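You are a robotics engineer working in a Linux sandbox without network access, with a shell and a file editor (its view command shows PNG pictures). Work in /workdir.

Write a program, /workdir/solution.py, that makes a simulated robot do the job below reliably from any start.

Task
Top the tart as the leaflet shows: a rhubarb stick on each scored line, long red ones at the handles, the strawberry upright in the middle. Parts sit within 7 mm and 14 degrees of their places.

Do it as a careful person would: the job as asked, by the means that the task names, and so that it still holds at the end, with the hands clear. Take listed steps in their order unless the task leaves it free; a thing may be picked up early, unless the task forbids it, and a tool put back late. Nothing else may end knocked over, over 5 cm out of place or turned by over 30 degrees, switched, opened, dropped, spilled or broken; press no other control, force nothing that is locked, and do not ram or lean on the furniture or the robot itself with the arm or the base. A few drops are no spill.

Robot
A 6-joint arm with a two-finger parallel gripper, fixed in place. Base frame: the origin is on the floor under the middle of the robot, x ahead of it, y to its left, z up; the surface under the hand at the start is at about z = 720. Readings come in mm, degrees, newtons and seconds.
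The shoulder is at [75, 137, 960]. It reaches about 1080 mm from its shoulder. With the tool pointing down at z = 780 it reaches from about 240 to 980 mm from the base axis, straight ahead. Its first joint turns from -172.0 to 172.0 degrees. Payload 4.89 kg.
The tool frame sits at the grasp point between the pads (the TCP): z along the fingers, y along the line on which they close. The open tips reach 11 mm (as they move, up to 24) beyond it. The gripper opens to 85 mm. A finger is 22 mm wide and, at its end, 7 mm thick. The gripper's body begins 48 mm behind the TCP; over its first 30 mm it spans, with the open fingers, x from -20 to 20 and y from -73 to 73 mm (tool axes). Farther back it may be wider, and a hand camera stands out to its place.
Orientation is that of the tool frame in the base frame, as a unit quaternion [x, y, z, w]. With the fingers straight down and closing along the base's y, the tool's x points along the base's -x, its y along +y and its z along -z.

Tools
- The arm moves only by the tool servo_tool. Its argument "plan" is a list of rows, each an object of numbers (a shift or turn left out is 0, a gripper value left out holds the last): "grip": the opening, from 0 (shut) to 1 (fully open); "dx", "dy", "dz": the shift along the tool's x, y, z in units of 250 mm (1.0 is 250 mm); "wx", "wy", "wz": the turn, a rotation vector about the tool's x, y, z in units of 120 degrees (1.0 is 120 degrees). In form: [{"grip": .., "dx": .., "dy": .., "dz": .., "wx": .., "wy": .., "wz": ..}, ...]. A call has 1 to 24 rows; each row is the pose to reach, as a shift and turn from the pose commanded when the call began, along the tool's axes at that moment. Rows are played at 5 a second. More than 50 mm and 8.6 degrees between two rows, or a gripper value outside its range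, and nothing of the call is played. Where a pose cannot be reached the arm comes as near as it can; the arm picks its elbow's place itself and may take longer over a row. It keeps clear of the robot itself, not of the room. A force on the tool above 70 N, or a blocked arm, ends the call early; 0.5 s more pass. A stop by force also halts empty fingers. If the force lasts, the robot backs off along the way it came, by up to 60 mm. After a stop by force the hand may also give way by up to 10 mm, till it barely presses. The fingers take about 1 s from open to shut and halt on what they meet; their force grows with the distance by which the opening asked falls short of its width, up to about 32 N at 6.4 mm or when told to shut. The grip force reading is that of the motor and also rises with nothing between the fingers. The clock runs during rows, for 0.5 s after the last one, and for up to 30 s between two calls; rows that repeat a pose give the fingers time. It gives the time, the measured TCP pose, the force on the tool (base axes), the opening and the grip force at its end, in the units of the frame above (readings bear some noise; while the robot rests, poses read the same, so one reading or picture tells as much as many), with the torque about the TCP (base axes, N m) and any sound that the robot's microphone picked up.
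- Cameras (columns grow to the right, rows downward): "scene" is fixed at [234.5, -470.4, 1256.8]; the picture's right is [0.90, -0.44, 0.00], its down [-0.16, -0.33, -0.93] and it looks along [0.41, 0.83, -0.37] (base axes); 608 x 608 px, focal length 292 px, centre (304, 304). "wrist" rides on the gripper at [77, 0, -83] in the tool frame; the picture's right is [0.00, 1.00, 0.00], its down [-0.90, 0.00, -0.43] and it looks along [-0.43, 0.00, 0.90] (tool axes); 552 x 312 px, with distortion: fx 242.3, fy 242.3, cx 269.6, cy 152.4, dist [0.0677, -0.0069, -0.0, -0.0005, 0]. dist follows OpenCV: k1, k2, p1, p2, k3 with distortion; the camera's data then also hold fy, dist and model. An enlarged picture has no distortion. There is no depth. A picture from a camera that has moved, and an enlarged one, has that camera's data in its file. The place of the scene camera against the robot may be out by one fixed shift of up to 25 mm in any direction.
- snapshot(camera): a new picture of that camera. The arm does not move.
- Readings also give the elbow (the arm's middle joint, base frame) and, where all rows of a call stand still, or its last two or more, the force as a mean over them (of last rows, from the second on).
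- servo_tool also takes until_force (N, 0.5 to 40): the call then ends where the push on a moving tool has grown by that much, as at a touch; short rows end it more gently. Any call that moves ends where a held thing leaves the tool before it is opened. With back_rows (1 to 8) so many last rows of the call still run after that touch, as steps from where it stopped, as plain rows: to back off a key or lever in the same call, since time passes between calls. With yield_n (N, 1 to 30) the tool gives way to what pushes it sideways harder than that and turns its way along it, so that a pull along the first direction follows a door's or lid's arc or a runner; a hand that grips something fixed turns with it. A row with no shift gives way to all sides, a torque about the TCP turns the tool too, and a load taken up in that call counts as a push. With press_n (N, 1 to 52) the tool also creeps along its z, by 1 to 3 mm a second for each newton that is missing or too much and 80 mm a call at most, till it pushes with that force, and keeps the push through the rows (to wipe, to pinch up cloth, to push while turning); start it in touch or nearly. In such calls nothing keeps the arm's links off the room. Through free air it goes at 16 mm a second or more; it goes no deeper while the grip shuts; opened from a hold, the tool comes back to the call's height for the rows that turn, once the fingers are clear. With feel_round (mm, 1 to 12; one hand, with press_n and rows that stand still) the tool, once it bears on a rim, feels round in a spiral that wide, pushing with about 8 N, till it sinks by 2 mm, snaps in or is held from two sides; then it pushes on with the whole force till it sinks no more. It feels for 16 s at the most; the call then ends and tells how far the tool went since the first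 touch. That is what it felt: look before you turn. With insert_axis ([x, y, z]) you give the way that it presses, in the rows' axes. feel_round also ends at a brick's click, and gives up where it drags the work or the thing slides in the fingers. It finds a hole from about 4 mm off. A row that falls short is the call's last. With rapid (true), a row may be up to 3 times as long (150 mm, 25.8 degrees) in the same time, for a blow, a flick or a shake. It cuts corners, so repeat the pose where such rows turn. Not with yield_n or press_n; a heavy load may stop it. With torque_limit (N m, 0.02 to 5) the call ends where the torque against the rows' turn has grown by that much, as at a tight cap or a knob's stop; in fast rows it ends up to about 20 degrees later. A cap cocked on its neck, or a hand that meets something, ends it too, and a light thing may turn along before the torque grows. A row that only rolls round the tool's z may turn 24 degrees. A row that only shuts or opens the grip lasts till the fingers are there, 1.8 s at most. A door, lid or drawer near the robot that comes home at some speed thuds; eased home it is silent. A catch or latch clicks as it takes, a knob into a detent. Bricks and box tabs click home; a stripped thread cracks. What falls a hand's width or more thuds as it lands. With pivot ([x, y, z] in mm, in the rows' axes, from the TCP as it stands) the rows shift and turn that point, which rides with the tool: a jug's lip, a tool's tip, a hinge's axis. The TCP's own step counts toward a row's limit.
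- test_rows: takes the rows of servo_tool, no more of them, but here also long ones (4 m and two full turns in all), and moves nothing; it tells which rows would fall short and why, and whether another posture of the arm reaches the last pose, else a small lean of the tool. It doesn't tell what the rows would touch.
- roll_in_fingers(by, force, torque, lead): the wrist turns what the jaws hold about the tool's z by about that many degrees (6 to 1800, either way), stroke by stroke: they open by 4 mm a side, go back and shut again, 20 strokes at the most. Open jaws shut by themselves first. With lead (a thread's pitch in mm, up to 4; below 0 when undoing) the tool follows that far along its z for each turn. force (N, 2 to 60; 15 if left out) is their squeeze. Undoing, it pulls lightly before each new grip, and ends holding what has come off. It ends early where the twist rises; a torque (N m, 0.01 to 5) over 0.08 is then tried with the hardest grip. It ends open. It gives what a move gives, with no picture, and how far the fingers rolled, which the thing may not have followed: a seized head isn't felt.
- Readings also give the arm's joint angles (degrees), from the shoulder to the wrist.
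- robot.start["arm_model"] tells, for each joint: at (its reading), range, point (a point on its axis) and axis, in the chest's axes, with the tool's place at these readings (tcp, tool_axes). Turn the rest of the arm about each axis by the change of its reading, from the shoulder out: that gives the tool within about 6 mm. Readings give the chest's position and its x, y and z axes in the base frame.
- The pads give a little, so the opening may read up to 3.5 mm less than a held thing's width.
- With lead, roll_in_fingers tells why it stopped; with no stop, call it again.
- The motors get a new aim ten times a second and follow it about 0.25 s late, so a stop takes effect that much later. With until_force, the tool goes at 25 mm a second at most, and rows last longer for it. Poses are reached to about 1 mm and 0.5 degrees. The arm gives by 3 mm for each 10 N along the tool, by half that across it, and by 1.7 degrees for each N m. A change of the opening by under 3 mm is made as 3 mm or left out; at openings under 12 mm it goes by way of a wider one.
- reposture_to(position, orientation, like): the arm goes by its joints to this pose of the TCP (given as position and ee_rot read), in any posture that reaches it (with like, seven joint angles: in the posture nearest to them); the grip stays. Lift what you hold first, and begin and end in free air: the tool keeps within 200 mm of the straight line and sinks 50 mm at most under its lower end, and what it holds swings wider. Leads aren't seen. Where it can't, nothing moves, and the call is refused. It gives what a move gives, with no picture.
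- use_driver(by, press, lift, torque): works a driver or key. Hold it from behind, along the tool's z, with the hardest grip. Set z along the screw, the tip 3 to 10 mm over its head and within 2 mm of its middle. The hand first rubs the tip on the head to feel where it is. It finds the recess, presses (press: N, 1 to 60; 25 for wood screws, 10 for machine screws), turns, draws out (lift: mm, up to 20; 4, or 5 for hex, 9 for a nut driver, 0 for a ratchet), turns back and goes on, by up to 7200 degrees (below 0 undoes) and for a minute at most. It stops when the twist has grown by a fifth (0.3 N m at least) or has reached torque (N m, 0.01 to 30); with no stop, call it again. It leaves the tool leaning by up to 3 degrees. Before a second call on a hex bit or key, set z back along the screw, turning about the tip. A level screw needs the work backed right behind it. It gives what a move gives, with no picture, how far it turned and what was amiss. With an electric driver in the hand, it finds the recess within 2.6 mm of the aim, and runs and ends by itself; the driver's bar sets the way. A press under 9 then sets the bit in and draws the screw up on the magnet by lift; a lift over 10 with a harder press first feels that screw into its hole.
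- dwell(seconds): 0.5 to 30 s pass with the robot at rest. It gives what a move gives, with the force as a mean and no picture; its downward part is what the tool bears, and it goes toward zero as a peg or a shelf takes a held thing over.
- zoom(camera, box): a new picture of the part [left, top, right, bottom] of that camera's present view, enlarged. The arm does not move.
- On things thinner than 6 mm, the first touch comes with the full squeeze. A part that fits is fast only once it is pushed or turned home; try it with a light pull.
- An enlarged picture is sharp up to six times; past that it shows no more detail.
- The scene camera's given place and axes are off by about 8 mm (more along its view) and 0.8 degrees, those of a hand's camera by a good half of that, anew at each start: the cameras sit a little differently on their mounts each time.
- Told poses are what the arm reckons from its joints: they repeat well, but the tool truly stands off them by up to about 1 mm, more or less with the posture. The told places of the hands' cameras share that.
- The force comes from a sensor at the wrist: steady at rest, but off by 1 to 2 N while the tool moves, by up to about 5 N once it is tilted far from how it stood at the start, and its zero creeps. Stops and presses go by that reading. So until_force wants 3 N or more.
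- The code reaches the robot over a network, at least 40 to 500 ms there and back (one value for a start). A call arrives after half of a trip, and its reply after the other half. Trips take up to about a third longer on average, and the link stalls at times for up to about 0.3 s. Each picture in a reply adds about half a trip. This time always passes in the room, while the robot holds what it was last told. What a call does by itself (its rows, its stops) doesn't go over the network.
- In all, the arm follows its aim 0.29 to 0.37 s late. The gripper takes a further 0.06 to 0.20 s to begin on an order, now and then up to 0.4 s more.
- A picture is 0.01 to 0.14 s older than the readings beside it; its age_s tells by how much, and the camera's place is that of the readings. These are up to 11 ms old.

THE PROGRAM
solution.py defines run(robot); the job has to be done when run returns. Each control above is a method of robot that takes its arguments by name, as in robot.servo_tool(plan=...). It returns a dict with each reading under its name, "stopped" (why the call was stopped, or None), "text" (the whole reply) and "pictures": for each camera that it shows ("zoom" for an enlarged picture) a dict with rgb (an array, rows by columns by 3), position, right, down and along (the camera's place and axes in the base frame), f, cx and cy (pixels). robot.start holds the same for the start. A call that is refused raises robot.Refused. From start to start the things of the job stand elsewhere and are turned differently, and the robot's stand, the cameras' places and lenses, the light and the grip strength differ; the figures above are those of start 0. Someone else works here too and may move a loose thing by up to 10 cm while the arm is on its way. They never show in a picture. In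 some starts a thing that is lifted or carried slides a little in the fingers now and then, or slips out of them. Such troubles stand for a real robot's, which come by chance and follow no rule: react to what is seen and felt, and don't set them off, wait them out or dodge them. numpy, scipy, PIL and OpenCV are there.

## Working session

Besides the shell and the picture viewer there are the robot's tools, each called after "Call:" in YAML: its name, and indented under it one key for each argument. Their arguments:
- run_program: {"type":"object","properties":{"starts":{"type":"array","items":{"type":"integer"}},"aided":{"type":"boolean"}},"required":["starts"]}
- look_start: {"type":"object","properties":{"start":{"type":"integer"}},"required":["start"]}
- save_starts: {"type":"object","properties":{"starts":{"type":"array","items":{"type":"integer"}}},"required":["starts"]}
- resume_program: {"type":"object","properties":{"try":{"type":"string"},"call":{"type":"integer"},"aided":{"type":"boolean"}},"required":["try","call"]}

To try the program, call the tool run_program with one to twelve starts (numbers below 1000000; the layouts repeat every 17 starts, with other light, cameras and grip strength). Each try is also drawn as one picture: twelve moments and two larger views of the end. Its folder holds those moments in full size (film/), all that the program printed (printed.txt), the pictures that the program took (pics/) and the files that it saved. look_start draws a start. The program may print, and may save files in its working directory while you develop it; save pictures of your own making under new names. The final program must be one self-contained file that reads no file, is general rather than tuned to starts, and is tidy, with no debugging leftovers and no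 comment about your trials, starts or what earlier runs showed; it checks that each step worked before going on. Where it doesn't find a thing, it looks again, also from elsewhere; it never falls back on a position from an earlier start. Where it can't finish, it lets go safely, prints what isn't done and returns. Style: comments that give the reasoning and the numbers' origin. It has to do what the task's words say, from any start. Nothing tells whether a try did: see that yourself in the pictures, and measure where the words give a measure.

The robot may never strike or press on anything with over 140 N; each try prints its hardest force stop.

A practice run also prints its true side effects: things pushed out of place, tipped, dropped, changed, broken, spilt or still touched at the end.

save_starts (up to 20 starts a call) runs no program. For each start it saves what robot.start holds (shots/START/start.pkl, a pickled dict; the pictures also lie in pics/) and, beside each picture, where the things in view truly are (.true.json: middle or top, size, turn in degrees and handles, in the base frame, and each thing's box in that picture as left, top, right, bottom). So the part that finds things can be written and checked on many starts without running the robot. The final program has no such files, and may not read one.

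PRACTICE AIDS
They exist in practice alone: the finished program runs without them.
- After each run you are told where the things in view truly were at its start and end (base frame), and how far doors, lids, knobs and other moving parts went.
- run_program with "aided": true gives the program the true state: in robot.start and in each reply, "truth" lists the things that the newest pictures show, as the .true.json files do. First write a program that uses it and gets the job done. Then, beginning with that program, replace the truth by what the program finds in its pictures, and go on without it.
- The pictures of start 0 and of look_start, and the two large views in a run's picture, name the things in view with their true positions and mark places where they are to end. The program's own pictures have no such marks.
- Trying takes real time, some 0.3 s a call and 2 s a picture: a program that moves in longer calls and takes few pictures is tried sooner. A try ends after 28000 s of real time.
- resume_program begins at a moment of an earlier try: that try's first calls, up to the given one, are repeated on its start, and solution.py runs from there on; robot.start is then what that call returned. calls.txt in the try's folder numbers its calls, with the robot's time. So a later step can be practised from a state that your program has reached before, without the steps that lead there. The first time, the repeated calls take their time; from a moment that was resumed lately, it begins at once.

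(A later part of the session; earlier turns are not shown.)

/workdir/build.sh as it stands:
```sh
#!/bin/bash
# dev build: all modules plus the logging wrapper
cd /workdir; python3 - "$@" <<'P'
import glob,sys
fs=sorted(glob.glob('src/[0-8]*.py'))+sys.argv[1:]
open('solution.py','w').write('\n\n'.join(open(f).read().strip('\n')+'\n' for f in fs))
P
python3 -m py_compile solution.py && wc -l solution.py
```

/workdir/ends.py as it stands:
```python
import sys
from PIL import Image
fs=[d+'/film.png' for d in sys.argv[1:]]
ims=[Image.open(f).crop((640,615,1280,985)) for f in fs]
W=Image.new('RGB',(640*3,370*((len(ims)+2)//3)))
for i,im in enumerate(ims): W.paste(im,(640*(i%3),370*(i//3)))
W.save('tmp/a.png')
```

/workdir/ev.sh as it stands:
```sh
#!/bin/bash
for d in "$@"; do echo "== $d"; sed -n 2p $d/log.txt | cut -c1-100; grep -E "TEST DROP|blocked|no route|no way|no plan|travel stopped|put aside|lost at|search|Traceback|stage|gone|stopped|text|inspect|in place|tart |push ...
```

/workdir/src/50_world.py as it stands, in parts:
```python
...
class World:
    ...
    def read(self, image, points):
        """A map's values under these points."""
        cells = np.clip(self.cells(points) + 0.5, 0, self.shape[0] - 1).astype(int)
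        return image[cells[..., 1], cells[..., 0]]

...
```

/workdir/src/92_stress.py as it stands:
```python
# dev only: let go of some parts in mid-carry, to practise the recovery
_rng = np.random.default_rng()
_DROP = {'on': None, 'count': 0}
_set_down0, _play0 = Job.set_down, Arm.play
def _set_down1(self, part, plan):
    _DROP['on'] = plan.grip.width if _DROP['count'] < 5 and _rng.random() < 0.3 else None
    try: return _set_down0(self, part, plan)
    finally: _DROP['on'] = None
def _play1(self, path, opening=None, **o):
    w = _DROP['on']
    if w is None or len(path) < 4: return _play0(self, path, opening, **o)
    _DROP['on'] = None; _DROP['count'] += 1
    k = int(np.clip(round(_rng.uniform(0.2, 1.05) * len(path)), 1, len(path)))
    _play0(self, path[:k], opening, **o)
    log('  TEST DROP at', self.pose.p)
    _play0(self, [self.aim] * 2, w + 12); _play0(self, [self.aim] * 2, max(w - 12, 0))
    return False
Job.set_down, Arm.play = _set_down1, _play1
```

Call:
run_program:
  starts: [94,0,1,2,3,5]
  aided: true

```text
start 94: the program ran to its end; ended at 1259 s after 491 calls; force stops 0; side effects: none; picture: runs/042_start94/film.png
truly, at the start (base frame, mm): long red rhubarb stick middle [288.0, 709.0, 736.0], turned -148.0 degrees; long green rhubarb stick middle [63.0, 693.0, 736.0], turned 77.0 degrees; long red rhubarb stick middle [405.0, 329.0, 728.0], turned -171.0 degrees; long green rhubarb stick middle [262.0, 767.0, 736.0], turned 36.0 degrees; long red rhubarb stick middle [382.0, 857.0, 728.0], turned -125.0 degrees; long green rhubarb stick middle [621.0, 304.0, 736.0], turned 45.0 degrees; long red rhubarb stick middle [559.0, 339.0, 736.0], turned -92.0 degrees; long green rhubarb stick middle [123.0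, 728.0, 736.0], turned 139.0 degrees; long red rhubarb stick middle [580.0, 248.0, 736.0], turned -36.0 degrees; long green rhubarb stick middle [502.0, 185.0, 728.0], turned -4.0 degrees; long red rhubarb stick middle [258.0, 641.0, 736.0], turned 43.0 degrees; long green rhubarb stick middle [672.0, 436.0, 736.0], turned -38.0 degrees; short pink rhubarb stick middle [199.0, 585.0, 736.0], turned 96.0 degrees; short pink rhubarb stick middle [560.0, 423.0, 736.0], turned 153.0 degrees; short pink rhubarb stick middle [602.0, 451.0, 736.0], turned 52.0 degrees; short pink rhubarb stick middle [729.0, 398.0, 736.0], turned 161.0 degrees
truly, at the end (base frame, mm): long red rhubarb stick middle [367.0, 609.0, 750.0], turned 135.0 degrees; long green rhubarb stick middle [403.0, 631.0, 750.0], turned 105.0 degrees; long red rhubarb stick middle [402.0, 472.0, 750.0], turned -105.0 degrees; long green rhubarb stick middle [345.0, 573.0, 750.0], turned -15.0 degrees; long red rhubarb stick middle [505.0, 573.0, 750.0], turned -165.0 degrees; long green rhubarb stick middle [366.0, 494.0, 750.0], turned 45.0 degrees; long red rhubarb stick middle [483.0, 494.0, 750.0], turned -45.0 degrees; long green rhubarb stick middle [483.0, 611.0, 750.0], turned 45.0 degrees; long red rhubarb stick middle [446.0, 631.0, 750.0], turned -106.0 degrees; long green rhubarb stick middle [504.0, 530.0, 750.0], turned -15.0 degrees; long red rhubarb stick middle [345.0, 530.0, 750.0], turned 14.0 degrees; long green rhubarb stick middle [446.0, 472.0, 750.0], turned -75.0 degrees; short pink rhubarb stick middle [389.0, 560.0, 750.0], turned 165.0 degrees; short pink rhubarb stick middle [398.0, 525.0, 750.0], turned 45.0 degrees; short pink rhubarb stick middle [434.0, 516.0, 750.0],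 turned 104.0 degrees; short pink rhubarb stick middle [451.0, 578.0, 750.0], turned -135.0 degrees
The tart is topped.
clock 1258.3 calls 491 views 160 cpu 249

start 0: the program ran to its end; ended at 916 s after 407 calls; force stops 0; side effects: none; picture: runs/042_start0/film.png
truly, at the start (base frame, mm): long red rhubarb stick middle [416.0, 630.0, 736.0], turned 51.0 degrees; long green rhubarb stick middle [210.0, 614.0, 736.0], turned 162.0 degrees; long red rhubarb stick middle [532.0, 148.0, 733.0], turned 32.0 degrees; long green rhubarb stick middle [496.0, 735.0, 728.0], turned 134.0 degrees; long red rhubarb stick middle [420.0, 785.0, 728.0], turned -34.0 degrees; long green rhubarb stick middle [737.0, 173.0, 736.0], turned 78.0 degrees; long red rhubarb stick middle [703.0, 212.0, 736.0], turned -137.0 degrees; long green rhubarb stick middle [238.0, 675.0, 734.0], turned -22.0 degrees; long red rhubarb stick middle [615.0, 46.0, 728.0], turned 143.0 degrees; long green rhubarb stick middle [637.0, 159.0, 736.0], turned -141.0 degrees; long red rhubarb stick middle [349.0, 563.0, 736.0], turned 52.0 degrees; long green rhubarb stick middle [793.0, 283.0, 736.0], turned -22.0 degrees; short pink rhubarb stick middle [319.0, 487.0, 736.0], turned -172.0 degrees; short pink rhubarb stick middle [640.0, 250.0, 736.0], turned 85.0 degrees; short pink rhubarb stick middle [732.0, 332.0, 736.0], turned 72.0 degrees; short pink rhubarb stick middle [791.0, 220.0, 736.0], turned -37.0 degrees
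truly, at the end (base frame, mm): long red rhubarb stick middle [472.0, 506.0, 750.0], turned 135.0 degrees; long green rhubarb stick middle [508.0, 525.0, 750.0], turned -75.0 degrees; long red rhubarb stick middle [508.0, 366.0, 750.0], turned -105.0 degrees; long green rhubarb stick middle [450.0, 468.0, 750.0], turned 165.0 degrees; long red rhubarb stick middle [611.0, 468.0, 750.0], turned 15.0 degrees; long green rhubarb stick middle [609.0, 423.0, 750.0], turned -15.0 degrees; long red rhubarb stick middle [589.0, 386.0, 750.0], turned 135.0 degrees; long green rhubarb stick middle [589.0, 503.0, 750.0], turned -135.0 degrees; long red rhubarb stick middle [552.0, 527.0, 750.0], turned -106.0 degrees; long green rhubarb stick middle [472.0, 388.0, 750.0], turned -136.0 degrees; long red rhubarb stick middle [450.0, 425.0, 750.0], turned 15.0 degrees; long green rhubarb stick middle [552.0, 366.0, 750.0], turned 105.0 degrees; short pink rhubarb stick middle [495.0, 456.0, 750.0], turned 165.0 degrees; short pink rhubarb stick middle [505.0, 420.0, 750.0], turned 45.0 degrees; short pink rhubarb stick middle [539.0, 409.0, 750.0], turned -75.0 degrees; short pink rhubarb stick middle [564.0, 437.0, 750.0], turned 165.0 degrees
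The tart is topped.
clock 916.1 calls 407 views 133 cpu 185

start 1: the program ran to its end; ended at 900 s after 404 calls; force stops 0; side effects: none; picture: runs/042_start1/film.png
truly, at the start (base frame, mm): long red rhubarb stick middle [419.0, 694.0, 736.0], turned 51.0 degrees; long green rhubarb stick middle [185.0, 706.0, 728.0], turned 48.0 degrees; long red rhubarb stick middle [512.0, 268.0, 728.0], turned -137.0 degrees; long green rhubarb stick middle [357.0, 709.0, 736.0], turned 99.0 degrees; long red rhubarb stick middle [344.0, 817.0, 736.0], turned -34.0 degrees; long green rhubarb stick middle [775.0, 320.0, 736.0], turned 147.0 degrees; long red rhubarb stick middle [723.0, 342.0, 736.0], turned 43.0 degrees; long green rhubarb stick middle [271.0, 709.0, 736.0], turned 45.0 degrees; long red rhubarb stick middle [701.0, 251.0, 736.0], turned 12.0 degrees; long green rhubarb stick middle [631.0, 223.0, 735.0], turned -153.0 degrees; long red rhubarb stick middle [357.0, 602.0, 736.0], turned 177.0 degrees; long green rhubarb stick middle [769.0, 397.0, 736.0], turned 122.0 degrees; short pink rhubarb stick middle [301.0, 494.0, 728.0], turned 15.0 degrees; short pink rhubarb stick middle [666.0, 410.0, 736.0], turned -117.0 degrees; short pink rhubarb stick middle [754.0, 490.0, 736.0], turned 21.0 degrees; short pink rhubarb stick middle [851.0, 384.0, 736.0], turned 162.0 degrees
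truly, at the end (base frame, mm): long red rhubarb stick middle [471.0, 575.0, 750.0], turned 135.0 degrees; long green rhubarb stick middle [508.0, 596.0, 750.0], turned 105.0 degrees; long red rhubarb stick middle [507.0, 436.0, 750.0], turned -108.0 degrees; long green rhubarb stick middle [449.0, 537.0, 750.0], turned 165.0 degrees; long red rhubarb stick middle [551.0, 597.0, 750.0], turned -105.0 degrees; long green rhubarb stick middle [611.0, 495.0, 750.0], turned 165.0 degrees; long red rhubarb stick middle [590.0, 458.0, 750.0], turned -45.0 degrees; long green rhubarb stick middle [588.0, 576.0, 750.0], turned 45.0 degrees; long red rhubarb stick middle [611.0, 539.0, 750.0], turned 16.0 degrees; long green rhubarb stick middle [472.0, 459.0, 750.0], turned -135.0 degrees; long red rhubarb stick middle [450.0, 494.0, 750.0], turned -165.0 degrees; long green rhubarb stick middle [551.0, 436.0, 750.0], turned 106.0 degrees; short pink rhubarb stick middle [495.0, 527.0, 750.0], turned -15.0 degrees; short pink rhubarb stick middle [504.0, 491.0, 750.0], turned -135.0 degrees; short pink rhubarb stick middle [539.0, 482.0, 750.0], turned 105.0 degrees; short pink rhubarb stick middle [556.0, 544.0, 750.0], turned 45.0 degrees
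The tart is topped.
clock 899.3 calls 404 views 134 cpu 177

start 2: the program ran to its end; ended at 971 s after 434 calls; force stops 0; side effects: none; picture: runs/042_start2/film.png
truly, at the start (base frame, mm): long red rhubarb stick middle [453.0, 659.0, 736.0], turned -65.0 degrees; long green rhubarb stick middle [168.0, 533.0, 733.0], turned -70.0 degrees; long red rhubarb stick middle [525.0, 221.0, 732.0], turned -164.0 degrees; long green rhubarb stick middle [382.0, 682.0, 736.0], turned 40.0 degrees; long red rhubarb stick middle [382.0, 751.0, 736.0], turned -129.0 degrees; long green rhubarb stick middle [728.0, 184.0, 736.0], turned 43.0 degrees; long red rhubarb stick middle [688.0, 224.0, 736.0], turned 40.0 degrees; long green rhubarb stick middle [263.0, 648.0, 736.0], turned 98.0 degrees; long red rhubarb stick middle [661.0, 117.0, 736.0], turned 53.0 degrees; long green rhubarb stick middle [621.0, 157.0, 736.0], turned 42.0 degrees; long red rhubarb stick middle [336.0, 602.0, 736.0], turned 149.0 degrees; long green rhubarb stick middle [736.0, 298.0, 736.0], turned -150.0 degrees; short pink rhubarb stick middle [287.0, 458.0, 736.0], turned -137.0 degrees; short pink rhubarb stick middle [278.0, 577.0, 736.0], turned -36.0 degrees; short pink rhubarb stick middle [255.0, 540.0, 736.0], turned 44.0 degrees; strawberry middle [388.0, 346.0, 735.0], turned -176.0 degrees
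truly, at the end (base frame, mm): long red rhubarb stick middle [471.0, 505.0, 750.0], turned -44.0 degrees; long green rhubarb stick middle [509.0, 526.0, 750.0], turned -75.0 degrees; long red rhubarb stick middle [451.0, 424.0, 750.0], turned -164.0 degrees; long green rhubarb stick middle [452.0, 466.0, 750.0], turned -15.0 degrees; long red rhubarb stick middle [552.0, 526.0, 750.0], turned -105.0 degrees; long green rhubarb stick middle [611.0, 424.0, 750.0], turned -15.0 degrees; long red rhubarb stick middle [510.0, 366.0, 750.0], turned 75.0 degrees; long green rhubarb stick middle [589.0, 505.0, 750.0], turned 46.0 degrees; long red rhubarb stick middle [589.0, 387.0, 750.0], turned 137.0 degrees; long green rhubarb stick middle [552.0, 367.0, 750.0], turned 105.0 degrees; long red rhubarb stick middle [609.0, 467.0, 750.0], turned -165.0 degrees; long green rhubarb stick middle [473.0, 387.0, 750.0], turned -135.0 degrees; short pink rhubarb stick middle [494.0, 456.0, 750.0], turned 159.0 degrees; short pink rhubarb stick middle [504.0, 418.0, 750.0], turned 44.0 degrees; short pink rhubarb stick middle [540.0, 410.0, 750.0], turned -75.0 degrees; short pink rhubarb stick middle [567.0, 435.0, 750.0], turned 165.0 degrees
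The tart is topped.
clock 970.0 calls 434 views 145 cpu 202

start 3: the program ran to its end; ended at 1090 s after 499 calls; force stops 0; side effects: none; picture: runs/042_start3/film.png
truly, at the start (base frame, mm): long red rhubarb stick middle [447.0, 683.0, 736.0], turned 39.0 degrees; long green rhubarb stick middle [146.0, 692.0, 728.0], turned 36.0 degrees; long red rhubarb stick middle [563.0, 270.0, 736.0], turned -69.0 degrees; long red rhubarb stick middle [347.0, 811.0, 736.0], turned 157.0 degrees; long green rhubarb stick middle [728.0, 255.0, 736.0], turned 43.0 degrees; long red rhubarb stick middle [688.0, 295.0, 736.0], turned 40.0 degrees; long green rhubarb stick middle [245.0, 676.0, 736.0], turned -139.0 degrees; long red rhubarb stick middle [661.0, 187.0, 736.0], turned 53.0 degrees; long green rhubarb stick middle [621.0, 228.0, 736.0], turned 42.0 degrees; long red rhubarb stick middle [309.0, 606.0, 736.0], turned 27.0 degrees; long green rhubarb stick middle [824.0, 401.0, 731.0], turned 149.0 degrees; short pink rhubarb stick middle [235.0, 545.0, 736.0], turned -120.0 degrees; short pink rhubarb stick middle [642.0, 317.0, 736.0], turned 4.0 degrees; short pink rhubarb stick middle [660.0, 371.0, 736.0], turned -167.0 degrees; short pink rhubarb stick middle [196.0, 595.0, 736.0], turned 137.0 degrees; strawberry middle [310.0, 476.0, 734.0], turned 79.0 degrees
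truly, at the end (base frame, mm): long red rhubarb stick middle [472.0, 575.0, 750.0], turned -44.0 degrees; long green rhubarb stick middle [508.0, 596.0, 750.0], turned 105.0 degrees; long red rhubarb stick middle [510.0, 435.0, 750.0], turned -105.0 degrees; long green rhubarb stick middle [589.0, 575.0, 750.0], turned -135.0 degrees; long red rhubarb stick middle [551.0, 595.0, 750.0], turned 75.0 degrees; long green rhubarb stick middle [550.0, 437.0, 750.0], turned 105.0 degrees; long red rhubarb stick middle [591.0, 457.0, 750.0], turned 135.0 degrees; long green rhubarb stick middle [451.0, 538.0, 750.0], turned 166.0 degrees; long red rhubarb stick middle [611.0, 537.0, 750.0], turned 15.0 degrees; long green rhubarb stick middle [472.0, 459.0, 750.0], turned 45.0 degrees; long red rhubarb stick middle [450.0, 496.0, 750.0], turned 15.0 degrees; long green rhubarb stick middle [610.0, 494.0, 750.0], turned 165.0 degrees; short pink rhubarb stick middle [556.0, 543.0, 750.0], turned -135.0 degrees; short pink rhubarb stick middle [540.0, 480.0, 750.0], turned -75.0 degrees; short pink rhubarb stick middle [504.0, 491.0, 750.0], turned -135.0 degrees; short pink rhubarb stick middle [567.0, 507.0, 750.0], turned -15.0 degrees
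The tart is topped.
clock 1089.3 calls 499 views 154 cpu 211

start 5: the program ran to its end; ended at 1119 s after 442 calls; force stops 0; side effects: none; picture: runs/042_start5/film.png
truly, at the start (base frame, mm): long red rhubarb stick middle [853.0, 102.0, 736.0], turned 77.0 degrees; long green rhubarb stick middle [608.0, 230.0, 736.0], turned 1.0 degrees; long red rhubarb stick middle [629.0, -294.0, 736.0], turned 124.0 degrees; long green rhubarb stick middle [778.0, 172.0, 736.0], turned -170.0 degrees; long red rhubarb stick middle [818.0, 234.0, 736.0], turned 109.0 degrees; long green rhubarb stick middle [695.0, -435.0, 736.0], turned -2.0 degrees; long red rhubarb stick middle [657.0, -379.0, 736.0], turned 69.0 degrees; long green rhubarb stick middle [703.0, 230.0, 736.0], turned 0.0 degrees; long red rhubarb stick middle [600.0, -435.0, 736.0], turned 8.0 degrees; long green rhubarb stick middle [532.0, -412.0, 733.0], turned -33.0 degrees; long red rhubarb stick middle [724.0, 119.0, 736.0], turned 29.0 degrees; long green rhubarb stick middle [781.0, -363.0, 736.0], turned 178.0 degrees; short pink rhubarb stick middle [561.0, 23.0, 728.0], turned -59.0 degrees; short pink rhubarb stick middle [695.0, -321.0, 736.0], turned 5.0 degrees; short pink rhubarb stick middle [764.0, -310.0, 736.0], turned 142.0 degrees; short pink rhubarb stick middle [826.0, -430.0, 736.0], turned 53.0 degrees
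truly, at the end (base frame, mm): long red rhubarb stick middle [812.0, -151.0, 750.0], turned -30.0 degrees; long green rhubarb stick middle [782.0, -38.0, 750.0], turned 60.0 degrees; long red rhubarb stick middle [668.0, -68.0, 750.0], turned 150.0 degrees; long green rhubarb stick middle [700.0, -39.0, 750.0], turned 120.0 degrees; long red rhubarb stick middle [811.0, -68.0, 750.0], turned 30.0 degrees; long green rhubarb stick middle [698.0, -181.0, 750.0], turned 60.0 degrees; long red rhubarb stick middle [668.0, -151.0, 750.0], turned 30.0 degrees; long green rhubarb stick middle [823.0, -110.0, 750.0], turned 0.0 degrees; long red rhubarb stick middle [740.0, -193.0, 750.0], turned 90.0 degrees; long green rhubarb stick middle [781.0, -181.0, 750.0], turned -60.0 degrees; long red rhubarb stick middle [739.0, -27.0, 750.0], turned 89.0 degrees; long green rhubarb stick middle [658.0, -109.0, 750.0], turned 180.0 degrees; short pink rhubarb stick middle [722.0, -78.0, 750.0], turned -60.0 degrees; short pink rhubarb stick middle [720.0, -141.0, 750.0], turned 61.0 degrees; short pink rhubarb stick middle [703.0, -109.0, 750.0], turned 180.0 degrees; short pink rhubarb stick middle [759.0, -143.0, 750.0], turned 120.0 degrees
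The tart is topped.
clock 1117.9 calls 442 views 146 cpu 189
```

```bash
cd /workdir && ./ev.sh runs/042_* | grep -v "tart (" | cut -c1-130 | head -220; python3 ends.py runs/042_*
```

```text
== runs/042_start0
[64s c30 v15] parts {'strawberry': 1, 'pink': 6, 'red': 6, 'green': 6}
[64s c30 v15] calibrated [ 1.4 -2.2 -2.6] [0.3, -0.07, -0.34] 0.26 8 6 tart [529.4 445.6 742.3] 134.7
[352s c161 v56]   TEST DROP at [512.2 324.  804.9]
[355s c163 v56]   travel stopped [512.3 323.9 804.9] [-0.3, -1.6, 0.1]
[355s c163 v56]   lost at [512.3 323.9 804.9] 6.2
[355s c163 v56] inspect
[376s c173 v62]   plan stage 17.6 w 50 62 lean 30 in hand [ 0.   0.  17.9] goal [493.4 251.6 729.4] y-120 p0 r-102
[399s c185 v65]   plan stage 13.1 w 50 62 lean 40 in hand [-0.   0.  20.4] goal [335.4 409.6 730.3] y-120 p0 r-15
[518s c237 v80]   plan stage 20.3 w 50 62 lean 20 in hand [-4.  -0.  20.4] goal [335.4 409.6 729.4] y-150 p0 r-102
[532s c241 v80]   TEST DROP at [329.3 422.  784.5]
[535s c243 v80]   travel stopped [329.4 422.  784.5] [-1.6, -0.1, 0.3]
[535s c243 v80]   lost at [329.4 422.  784.5] 37.8
[558s c251 v84]   plan stage 13.1 w 50 62 lean 30 in hand [ 0.   0.  17.9] goal [335.4 409.6 731.6] y-150 p0 r-30
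[713s c320 v103]   plan stage 11.2 w 50 62 lean 20 in hand [ 0.  -0.  17.9] goal [335.4 409.6 728.3] y90 p0 r0
[723s c324 v103]   TEST DROP at [722.4 184.5 778.2]
[726s c326 v103]   travel stopped [722.5 184.5 778.2] [-0.5, -0.9, -1.2]
[726s c326 v103]   lost at [722.5 184.5 778.2] 37.8
[799s c352 v111]   plan stage 12.2 w 19 31 lean 31 in hand [ 8.   0.  22.7] goal [493.4 251.6 728.3] y-30 p0 r0
[887s c388 v120] inspect
[906s c399 v127]   in place already
[906s c399 v127] inspect
== runs/042_start1
[61s c30 v15] parts {'strawberry': 1, 'pink': 6, 'red': 6, 'green': 6}
[61s c30 v15] calibrated [-4.5 -3.3  3.1] [-0.1, -0.38, 0.01] 0.12 8 6 tart [530.1 516.8 742.1] 135.0
[196s c87 v30]   TEST DROP at [598.6 486.2 810.4]
[200s c89 v30]   travel stopped [598.6 486.1 810.4] [0.0, 0.1, 0.3]
[200s c89 v30]   lost at [598.6 486.1 810.4] 3.3
[200s c89 v30] inspect
[228s c102 v35]   TEST DROP at [564.4 483.8 802.3]
[231s c104 v35]   travel stopped [564.3 483.7 802.1] [0.5, 0.2, 0.0]
[231s c104 v35]   lost at [564.3 483.7 802.1] 3.3
[231s c104 v35] inspect
[304s c139 v48]   plan stage 11.8 w 16 28 lean 40 in hand [-7.   0.  20.7] goal [336.1 480.8 728.1] y150 p0 r0
[377s c170 v56]   TEST DROP at [519.1 555.1 812.1]
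[380s c172 v56]   travel stopped [519.1 555.  811.9] [-0.4, 0.1, 0.5]
[380s c172 v56]   lost at [519.1 555.  811.9] 3.3
[380s c172 v56] inspect
[466s c212 v70]   TEST DROP at [356.9 601.8 804.5]
[469s c214 v70]   travel stopped [356.9 601.9 804.3] [-0.1, 0.0, 0.2]
[469s c214 v70]   lost at [356.9 601.9 804.3] 6.9
[475s c216 v71] inspect
[535s c244 v82]   TEST DROP at [508.1 437.  846.4]
[538s c246 v82]   travel stopped [508.1 436.9 846.4] [0.1, -0.2, 0.1]
[538s c246 v82]   lost at [508.1 436.9 846.4] 6.9
[538s c246 v82] inspect
[555s c256 v88]   in place already
[839s c375 v123]   plan stage 11.0 w 50 62 lean 30 in hand [ 4.  -0.  17.9] goal [510.1 320.8 728.1] y60 p0 r0
[889s c396 v128] inspect
== runs/042_start2
[66s c30 v15] parts {'strawberry': 1, 'pink': 6, 'red': 6, 'green': 6}
[66s c30 v15] calibrated [-3.7  4.7  5.8] [0.15, 0.44, -0.0] 0.19 8 6 tart [529.5 444.7 742. ] 135.1
[145s c62 v21]   TEST DROP at [494.4 453.1 838.7]
[148s c64 v21]   travel stopped [494.3 453.  838.5] [-0.4, -0.1, 0.1]
[148s c64 v21]   lost at [494.3 453.  838.5] 4.6
[148s c64 v21] inspect
[167s c73 v26]   in place already
[214s c93 v33]   plan stage 10.5 w 32 44 lean 10 in hand [ 0.   0.  20.4] goal [397.5 622.7 736. ] y-30 p0 r0
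[340s c142 v44]   TEST DROP at [495.8 498.  811.4]
[343s c144 v44]   travel stopped [495.6 498.  811.4] [-0.3, 0.2, -0.3]
[343s c144 v44]   lost at [495.6 498.  811.4] 4.2
[343s c144 v44] inspect
[424s c184 v58]   TEST DROP at [464.3 627.5 798.4]
[428s c186 v58]   travel stopped [464.4 627.5 798.6] [-0.1, 0.4, -0.3]
[428s c186 v58]   lost at [464.4 627.5 798.6] 6.1
[431s c188 v59] inspect
[507s c219 v73]   plan stage 10.1 w 50 62 lean 33 in hand [ 0.  -0.  20.4] goal [493.5 250.7 728. ] y-150 p0 r0
[546s c235 v76]   TEST DROP at [481.8 342.2 801.1]
[549s c237 v76]   travel stopped [481.7 342.3 801.2] [-0.1, -0.7, -0.2]
[549s c237 v76]   lost at [481.7 342.3 801.2] 5.7
[549s c237 v76] inspect
[626s c276 v92]   plan stage 9.3 w 50 62 lean 10 in hand [ 0.   0.  17.9] goal [493.5 250.7 728. ] y60 p0 r0
[666s c292 v95]   TEST DROP at [588.4 387.3 811.6]
[669s c294 v95]   travel stopped [588.3 387.3 811.6] [-0.9, -0.7, -0.2]
[669s c294 v95]   lost at [588.3 387.3 811.6] 6.1
[669s c294 v95] inspect
[687s c304 v101]   in place already
[846s c375 v123]   plan stage 9.6 w 50 62 lean 10 in hand [-4.  -0.  17.9] goal [493.5 250.7 728. ] y30 p0 r0
[960s c424 v137] inspect
== runs/042_start3
[71s c30 v15] parts {'strawberry': 1, 'pink': 6, 'red': 6, 'green': 6}
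[71s c30 v15] calibrated [-3.9  1.5  2.4] [-0.13, 0.53, 0.04] 0.14 8 6 tart [530.4 516.  742.8] 135.0
[111s c43 v17]   TEST DROP at [404.9 492.4 804.3]
[114s c45 v17]   travel stopped [404.7 492.5 804.4] [-0.3, 0.7, -0.3]
[114s c45 v17]   lost at [404.7 492.5 804.4] 14.8
[114s c45 v17] inspect
[123s c49 v19] search strawberry
[190s c84 v27]   TEST DROP at [456.1 547.8 810.5]
[193s c86 v27]   travel stopped [455.9 547.9 810.5] [-0.5, 0.9, -1.2]
[193s c86 v27]   lost at [455.9 547.9 810.5] 2.8
[193s c86 v27] inspect
[250s c112 v36]   TEST DROP at [587.1 427.3 806.2]
[253s c114 v36]   travel stopped [587.3 427.2 806.2] [-0.7, 1.0, -0.7]
[253s c114 v36]   lost at [587.3 427.2 806.2] 4.8
[253s c114 v36] inspect
[270s c123 v41]   plan stage 12.0 w 32 44 lean 30 in hand [ 4.   0.  25.4] goal [494.4 322.  728.8] y-150 p0 r0
[307s c139 v44]   TEST DROP at [498.3 476.  810.7]
[311s c141 v44]   travel stopped [498.4 475.8 810.8] [-0.4, 1.0, -0.5]
[311s c141 v44]   lost at [498.4 475.8 810.8] 2.8
[311s c141 v44] inspect
[363s c167 v53]   TEST DROP at [559.6 447.8 832.9]
[366s c169 v53]   travel stopped [559.7 447.7 832.9] [-0.7, 1.5, -0.6]
[366s c169 v53]   lost at [559.7 447.7 832.9] 4.8
[366s c169 v53] inspect
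[395s c182 v60]   plan stage 13.6 w 32 44 lean 30 in hand [-0.  -0.  22.9] goal [372.4 662.  739.5] y-60 p0 r-30
[453s c207 v67]   plan stage 11.7 w 32 44 lean 40 in hand [ 4.   0.  20.4] goal [494.4 322.  728.8] y60 p0 r0
[667s c310 v98]   plan stage 9.3 w 50 62 lean 10 in hand [ 0.   0.  17.9] goal [494.4 322.  728.8] y60 p0 r0
[815s c376 v117]   plan stage 9.6 w 50 62 lean 10 in hand [-4.  -0.  17.9] goal [494.4 322.  728.8] y30 p0 r0
[875s c404 v124]   plan stage 10.7 w 50 62 lean 10 in hand [ 0.   0.  17.9] goal [494.4 322.  728.8] y150 p0 r0
[1004s c455 v138]   plan stage 21.9 w 50 62 lean 40 in hand [ 0.   0.  22.9] goal [336.4 480.  730. ] y30 p0 r87
[1034s c468 v141]   plan stage 12.5 w 50 62 lean 10 in hand [-4.  -0.  15.1] goal [336.4 480.  732.1] y30 p0 r30
[1079s c489 v146] inspect
== runs/042_start5
[71s c30 v15] parts {'strawberry': 1, 'pink': 6, 'red': 6, 'green': 6}
[71s c30 v15] calibrated [-2.8 -1.7 -4.6] [0.1, 0.11, -0.31] 0.17 8 6 tart [ 740.4 -109.4  742.3] 89.9
[263s c102 v33]   TEST DROP at [ 769.6 -391.5  846.6]
[265s c103 v33]   text:  | elbow: [324.0, -200.0, 1225.8] | joints allow a turn about the tool's z of: [80.0, -260.0] | chest posi
[267s c104 v33]   travel stopped [ 769.6 -391.4  846.6] [0.0, 0.2, 0.2]
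[267s c104 v33]   lost at [ 769.6 -391.4  846.6] 4.8
[273s c106 v34] inspect
[421s c161 v51]   TEST DROP at [738.2  -7.5 834.8]
[425s c163 v51]   travel stopped [738.1  -7.6 834.8] [0.2, 0.4, 0.1]
[425s c163 v51]   lost at [738.1  -7.6 834.8] 6.4
[425s c163 v51] inspect
[497s c192 v62]   TEST DROP at [ 664.  -120.3  809.6]
[500s c194 v62]   travel stopped [ 663.8 -120.4  809.6] [0.3, 0.5, -0.4]
[500s c194 v62]   lost at [ 663.8 -120.4  809.6] 5.9
[500s c194 v62] inspect
[606s c237 v80]   plan stage 9.3 w 50 62 lean 10 in hand [ 0.  -0.  17.9] goal [584.4  12.6 728.3] y0 p0 r0
[652s c253 v83]   TEST DROP at [ 725.3 -173.2  840.4]
[656s c255 v83]   travel stopped [ 725.3 -173.2  840.5] [0.1, 0.5, -0.6]
[656s c255 v83]   lost at [ 725.3 -173.2  840.5] 6.4
[656s c255 v83] inspect
[689s c270 v90]   TEST DROP at [ 730.2 -180.3  786.5]
[693s c272 v90]   travel stopped [ 730.2 -180.3  786.5] [0.9, 0.6, -1.0]
[693s c272 v90]   lost at [ 730.2 -180.3  786.5] 6.4
[693s c272 v90] inspect
[883s c348 v116]   plan stage 9.6 w 50 62 lean 10 in hand [-4.  -0.  17.9] goal [584.4  12.6 728.3] y0 p0 r0
[989s c388 v128]   plan stage 9.0 w 50 62 lean 10 in hand [ 4.  -0.  15.1] goal [584.4  12.6 728.3] y0 p0 r0
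[1052s c413 v135]   plan stage 9.0 w 50 62 lean 10 in hand [ 4.   0.  15.1] goal [584.4  12.6 728.3] y0 p0 r0
[1105s c434 v140] inspect
== runs/042_start94
[67s c28 v14] parts {'strawberry': 1, 'pink': 6, 'red': 6, 'green': 6}
[67s c28 v14] calibrated [-0.2 -0.7 -7.2] [0.16, -0.25, -0.28] 0.2 7 6 tart [425.  551.6 742.7] 134.9
[207s c81 v28]   TEST DROP at [573.9 460.  794. ]
[211s c83 v28]   travel stopped [574.1 459.8 793.9] [0.2, 0.0, -0.5]
[211s c83 v28]   lost at [574.1 459.8 793.9] 3.2
[213s c85 v29] inspect
[350s c132 v45]   TEST DROP at [728.4 397.8 870.5]
[352s c133 v45]   text: ] | elbow: [324.2, 119.0, 1271.0] | joints allow a turn about the tool's z of: [130.0, -210.0] | chest pos
[354s c134 v45]   travel stopped [728.4 397.8 870.5] [0.6, -0.1, -0.3]
[354s c134 v45]   lost at [728.4 397.8 870.5] 2.9
[359s c136 v46] inspect
[401s c150 v52]   plan stage 20.0 w 32 44 lean 20 in hand [ 4.   0.  22.9] goal [341.  371.6 728.6] y150 p0 r-102
[412s c154 v52]   TEST DROP at [715.6 398.1 790.9]
[416s c156 v52]   travel stopped [715.5 398.1 790.7] [-0.2, -0.5, -1.1]
[416s c156 v52]   lost at [715.5 398.1 790.7] 19.5
[472s c173 v57]   plan stage 20.5 w 32 44 lean 20 in hand [ 4.   0.  25.4] goal [337.  373.6 728.6] y150 p0 r-102
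[522s c192 v63]   plan stage 16.0 w 32 44 lean 0 in hand [ 0.  -0.  17.6] goal [231.  515.6 728.6] y150 p0 r-102
[550s c204 v66]   plan stage 13.8 w 32 44 lean 10 in hand [-4.  -0.  20.4] goal [337.  373.6 731.3] y-120 p0 r-30
[754s c287 v89]   TEST DROP at [544.  364.4 808.3]
[758s c289 v89]   travel stopped [544.2 364.3 808.5] [0.2, -0.5, 1.3]
[758s c289 v89]   lost at [544.2 364.3 808.5] 7.2
[761s c291 v90] inspect
[833s c319 v101]   TEST DROP at [408.3 757.6 799.9]
[837s c321 v101]   travel stopped [409.  757.8 800.1] [0.3, 0.6, 0.6]
[837s c321 v101]   lost at [409.  757.8 800.1] 6.7
[839s c323 v102] inspect
[973s c375 v122]   plan stage 9.2 w 50 62 lean 0 in hand [ 0.   0.  15.1] goal [389.  357.6 728.7] y30 p0 r0
[1085s c420 v133]   stopped: stopped in row 13: the held thing left the tool; the commanded pose is now the measured one [501.4, 3
[1085s c420 v133]   travel stopped [501.4 311.1 803.7] [0.6, 0.3, -0.2]
[1085s c420 v133]   lost at [501.4 311.1 803.7] 13.1
[1087s c422 v134] inspect
[1191s c461 v149]   plan stage 10.0 w 50 62 lean 20 in hand [ 0.   0.  17.9] goal [389.  357.6 728.7] y90 p0 r0
[1246s c483 v154] inspect
```

View /workdir/tmp/a.png

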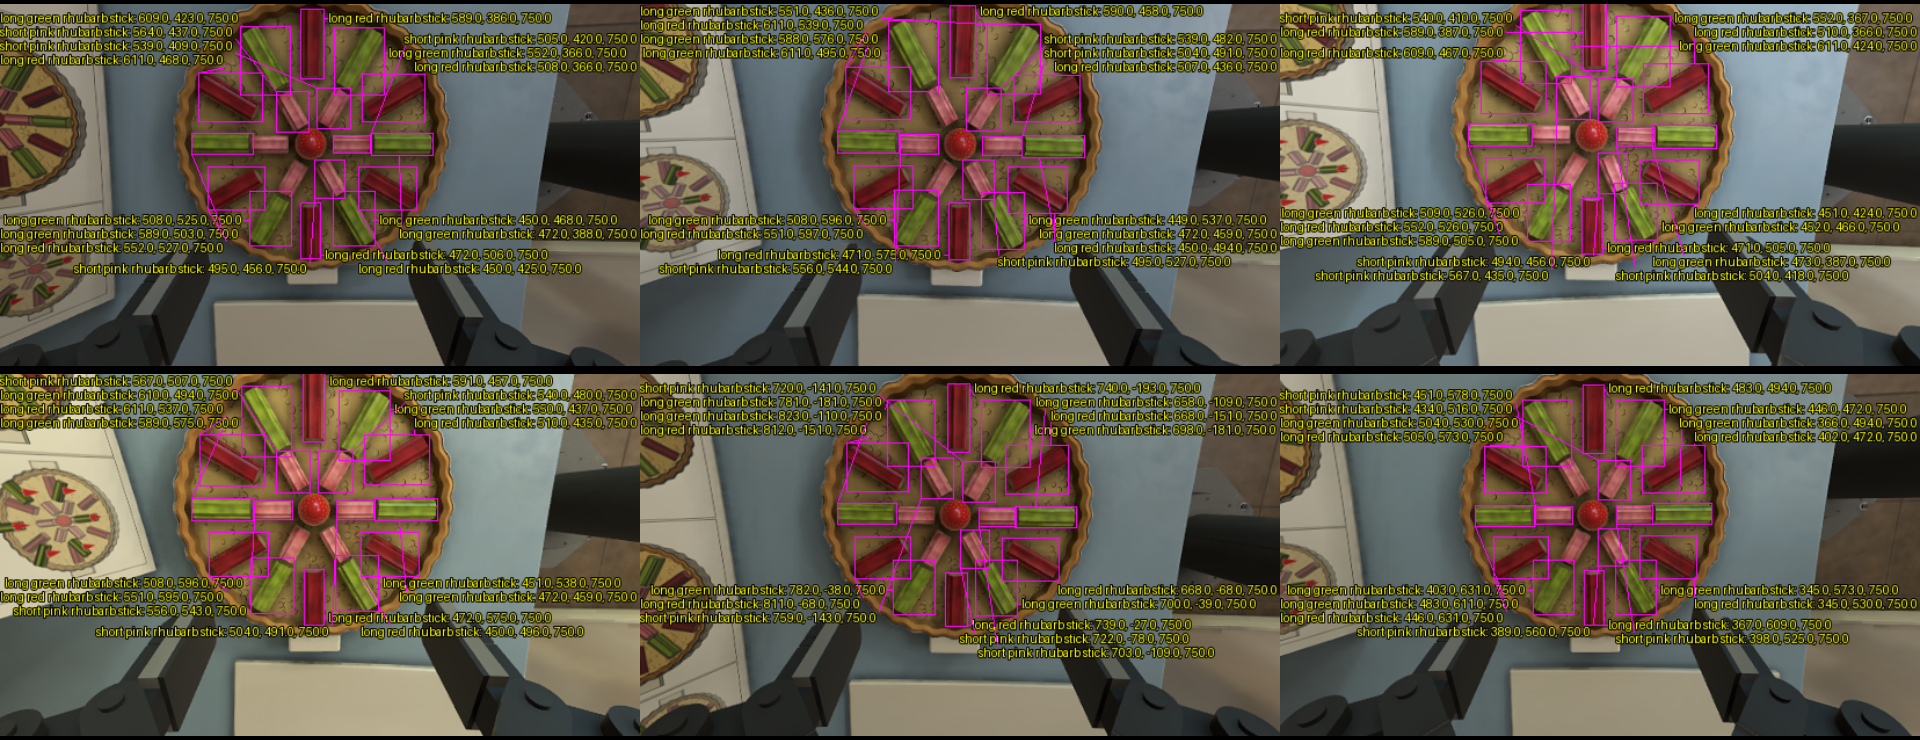

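```bash
cd /workdir && grep -n -A22 "887s c388" runs/042_start0/log.txt | cut -c1-170; tail -32 runs/042_start0/log.txt | head -14 | cut -c1-170
python3 - <<'E'
s=open('src/92_stress.py').read()
s=s.replace("_DROP['count'] < 5 and _rng.random() < 0.3","_DROP['count'] < 7 and _rng.random() < {'green': 0.55, 'red': 0.2, 'pink': 0.05, 'strawberry': 0.3}[part.kind]")
s=s.replace("_rng.uniform(0.2, 1.05)","_rng.uniform(0.3, 0.9)")
open('src/92_stress.py','w').write(s)
E
./build.sh src/90_dev.py src/92_stress.py
```

```text
226:[887s c388 v120] inspect
227-[892s c390 v121]   tart (array([ 0.1, -0.3,  0. ]), np.float64(0.0))
228-[892s c391 v122]   check pink 270 0.8 off [1.3 0.2] | TRUE ?
229-[892s c391 v122]   check red 300 0.73 off [1.3 0.5] | TRUE d[ 0.8  0.4 -0.3] dyaw -0 tilt 0
230-[892s c391 v122]   check green 270 0.71 off [0.6 0. ] | TRUE d[ 0.7 -0.2 -0.3] dyaw 0 tilt 0
231-[892s c391 v122]   check green 210 0.73 off [1.4 0.1] | TRUE d[ 0.6  0.4 -0.3] dyaw 0 tilt 0
232-[892s c391 v122]   check red 240 0.69 off [1.  0.1] | TRUE d[ 0.8  1.  -0.3] dyaw 0 tilt 0
233-[892s c392 v123]   check pink 90 0.71 off [0.8 0.2] | TRUE d[ 1.1  0.5 -0.3] dyaw 0 tilt 0
234-[892s c392 v123]   check red 180 0.62 off [1.5 0.4] | TRUE d[ 0.5  0.  -0.3] dyaw 1 tilt 0
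235-[892s c392 v123]   check pink 150 0.67 off [1.  0.1] | TRUE d[ 0.8 -0.1 -0.3] dyaw 0 tilt 0
236-[892s c392 v123]   check green 150 0.69 off [0.5 0.3] | TRUE d[ 1.3 -0.3 -0.3] dyaw 1 tilt 0
237-[892s c392 v123]   check red 120 0.65 off [1.  0.1] | TRUE d[ 1.4 -0.1 -0.3] dyaw 0 tilt 0
238-[892s c392 v123]   check strawberry 0 0.86 off [1.3 0. ] 
239-[892s c393 v124]   check green 90 0.65 off [0.5 0.6] | TRUE d[ 1.4 -0.  -0.3] dyaw -0 tilt 0
240-[892s c393 v124]   check pink 210 0.55 off [3.1 1.1] | TRUE d[ 1.5 -0.6 -0.3] dyaw 1 tilt 0
241-[892s c393 v124]   check pink 330 0.7 off [0.4 0.8] | TRUE ?
242-[892s c393 v124]   check pink 30 0.68 off [1.3 0. ] | TRUE d[ 0.6 -0.5 -0.3] dyaw 0 tilt 0
243-[892s c393 v124]   check red 0 0.76 off [2.4 0.4] | TRUE d[ 0.4 -0.6 -0.3] dyaw 1 tilt 0
244-[892s c393 v124]   check red 60 0.76 off [0.7 0.4] | TRUE d[ 1.1  0.5 -0.3] dyaw -0 tilt 0
245-[892s c393 v124]   check green 30 0.55 off [1.  0.5] | TRUE d[ 0.6 -0.3 -0.3] dyaw -0 tilt 0
246-[898s c395 v125]   tart (array([-0.,  0.,  0.]), np.float64(0.0))
247-[898s c395 v125] slot green 330 try 2 part green [507.3 527.7 750.3] 0.86
248-[903s c397 v126]   fit green 1 0.81 [507.8 525.  750.3] y-75 p-0 r0 | TRUE d[ 0.2 -0.  -0.3] dyaw 0 tilt 0 cert 10.2 cover [0.95]
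[892s c393 v124]   check pink 30 0.68 off [1.3 0. ] | TRUE d[ 0.6 -0.5 -0.3] dyaw 0 tilt 0
[892s c393 v124]   check red 0 0.76 off [2.4 0.4] | TRUE d[ 0.4 -0.6 -0.3] dyaw 1 tilt 0
[892s c393 v124]   check red 60 0.76 off [0.7 0.4] | TRUE d[ 1.1  0.5 -0.3] dyaw -0 tilt 0
[892s c393 v124]   check green 30 0.55 off [1.  0.5] | TRUE d[ 0.6 -0.3 -0.3] dyaw -0 tilt 0
[898s c395 v125]   tart (array([-0.,  0.,  0.]), np.float64(0.0))
[898s c395 v125] slot green 330 try 2 part green [507.3 527.7 750.3] 0.86
[903s c397 v126]   fit green 1 0.81 [507.8 525.  750.3] y-75 p-0 r0 | TRUE d[ 0.2 -0.  -0.3] dyaw 0 tilt 0 cert 10.2 cover [0.95]
[906s c399 v127]   fit green 2 0.88 [507.4 524.9 751.2] y-75 p-1 r-0 | TRUE d[ 0.6  0.1 -1.2] dyaw 0 tilt 0 cert 19.2 cover [0.96, 0.9]
[906s c399 v127]   in place already
[906s c399 v127] inspect
[910s c401 v128]   tart (array([-0.2, -0.3,  0. ]), np.float64(0.0))
[910s c402 v129]   check green 330 0.86 off [1.4 1.2] | TRUE d[ 0.4  0.2 -1.2] dyaw 0 tilt 0
[910s c402 v129]   check pink 270 0.8 off [1.2 0.1] | TRUE ?
[910s c402 v129]   check red 300 0.75 off [1.2 0.4] | TRUE d[ 1.   0.6 -0.3] dyaw -0 tilt 0
2048 solution.py
```

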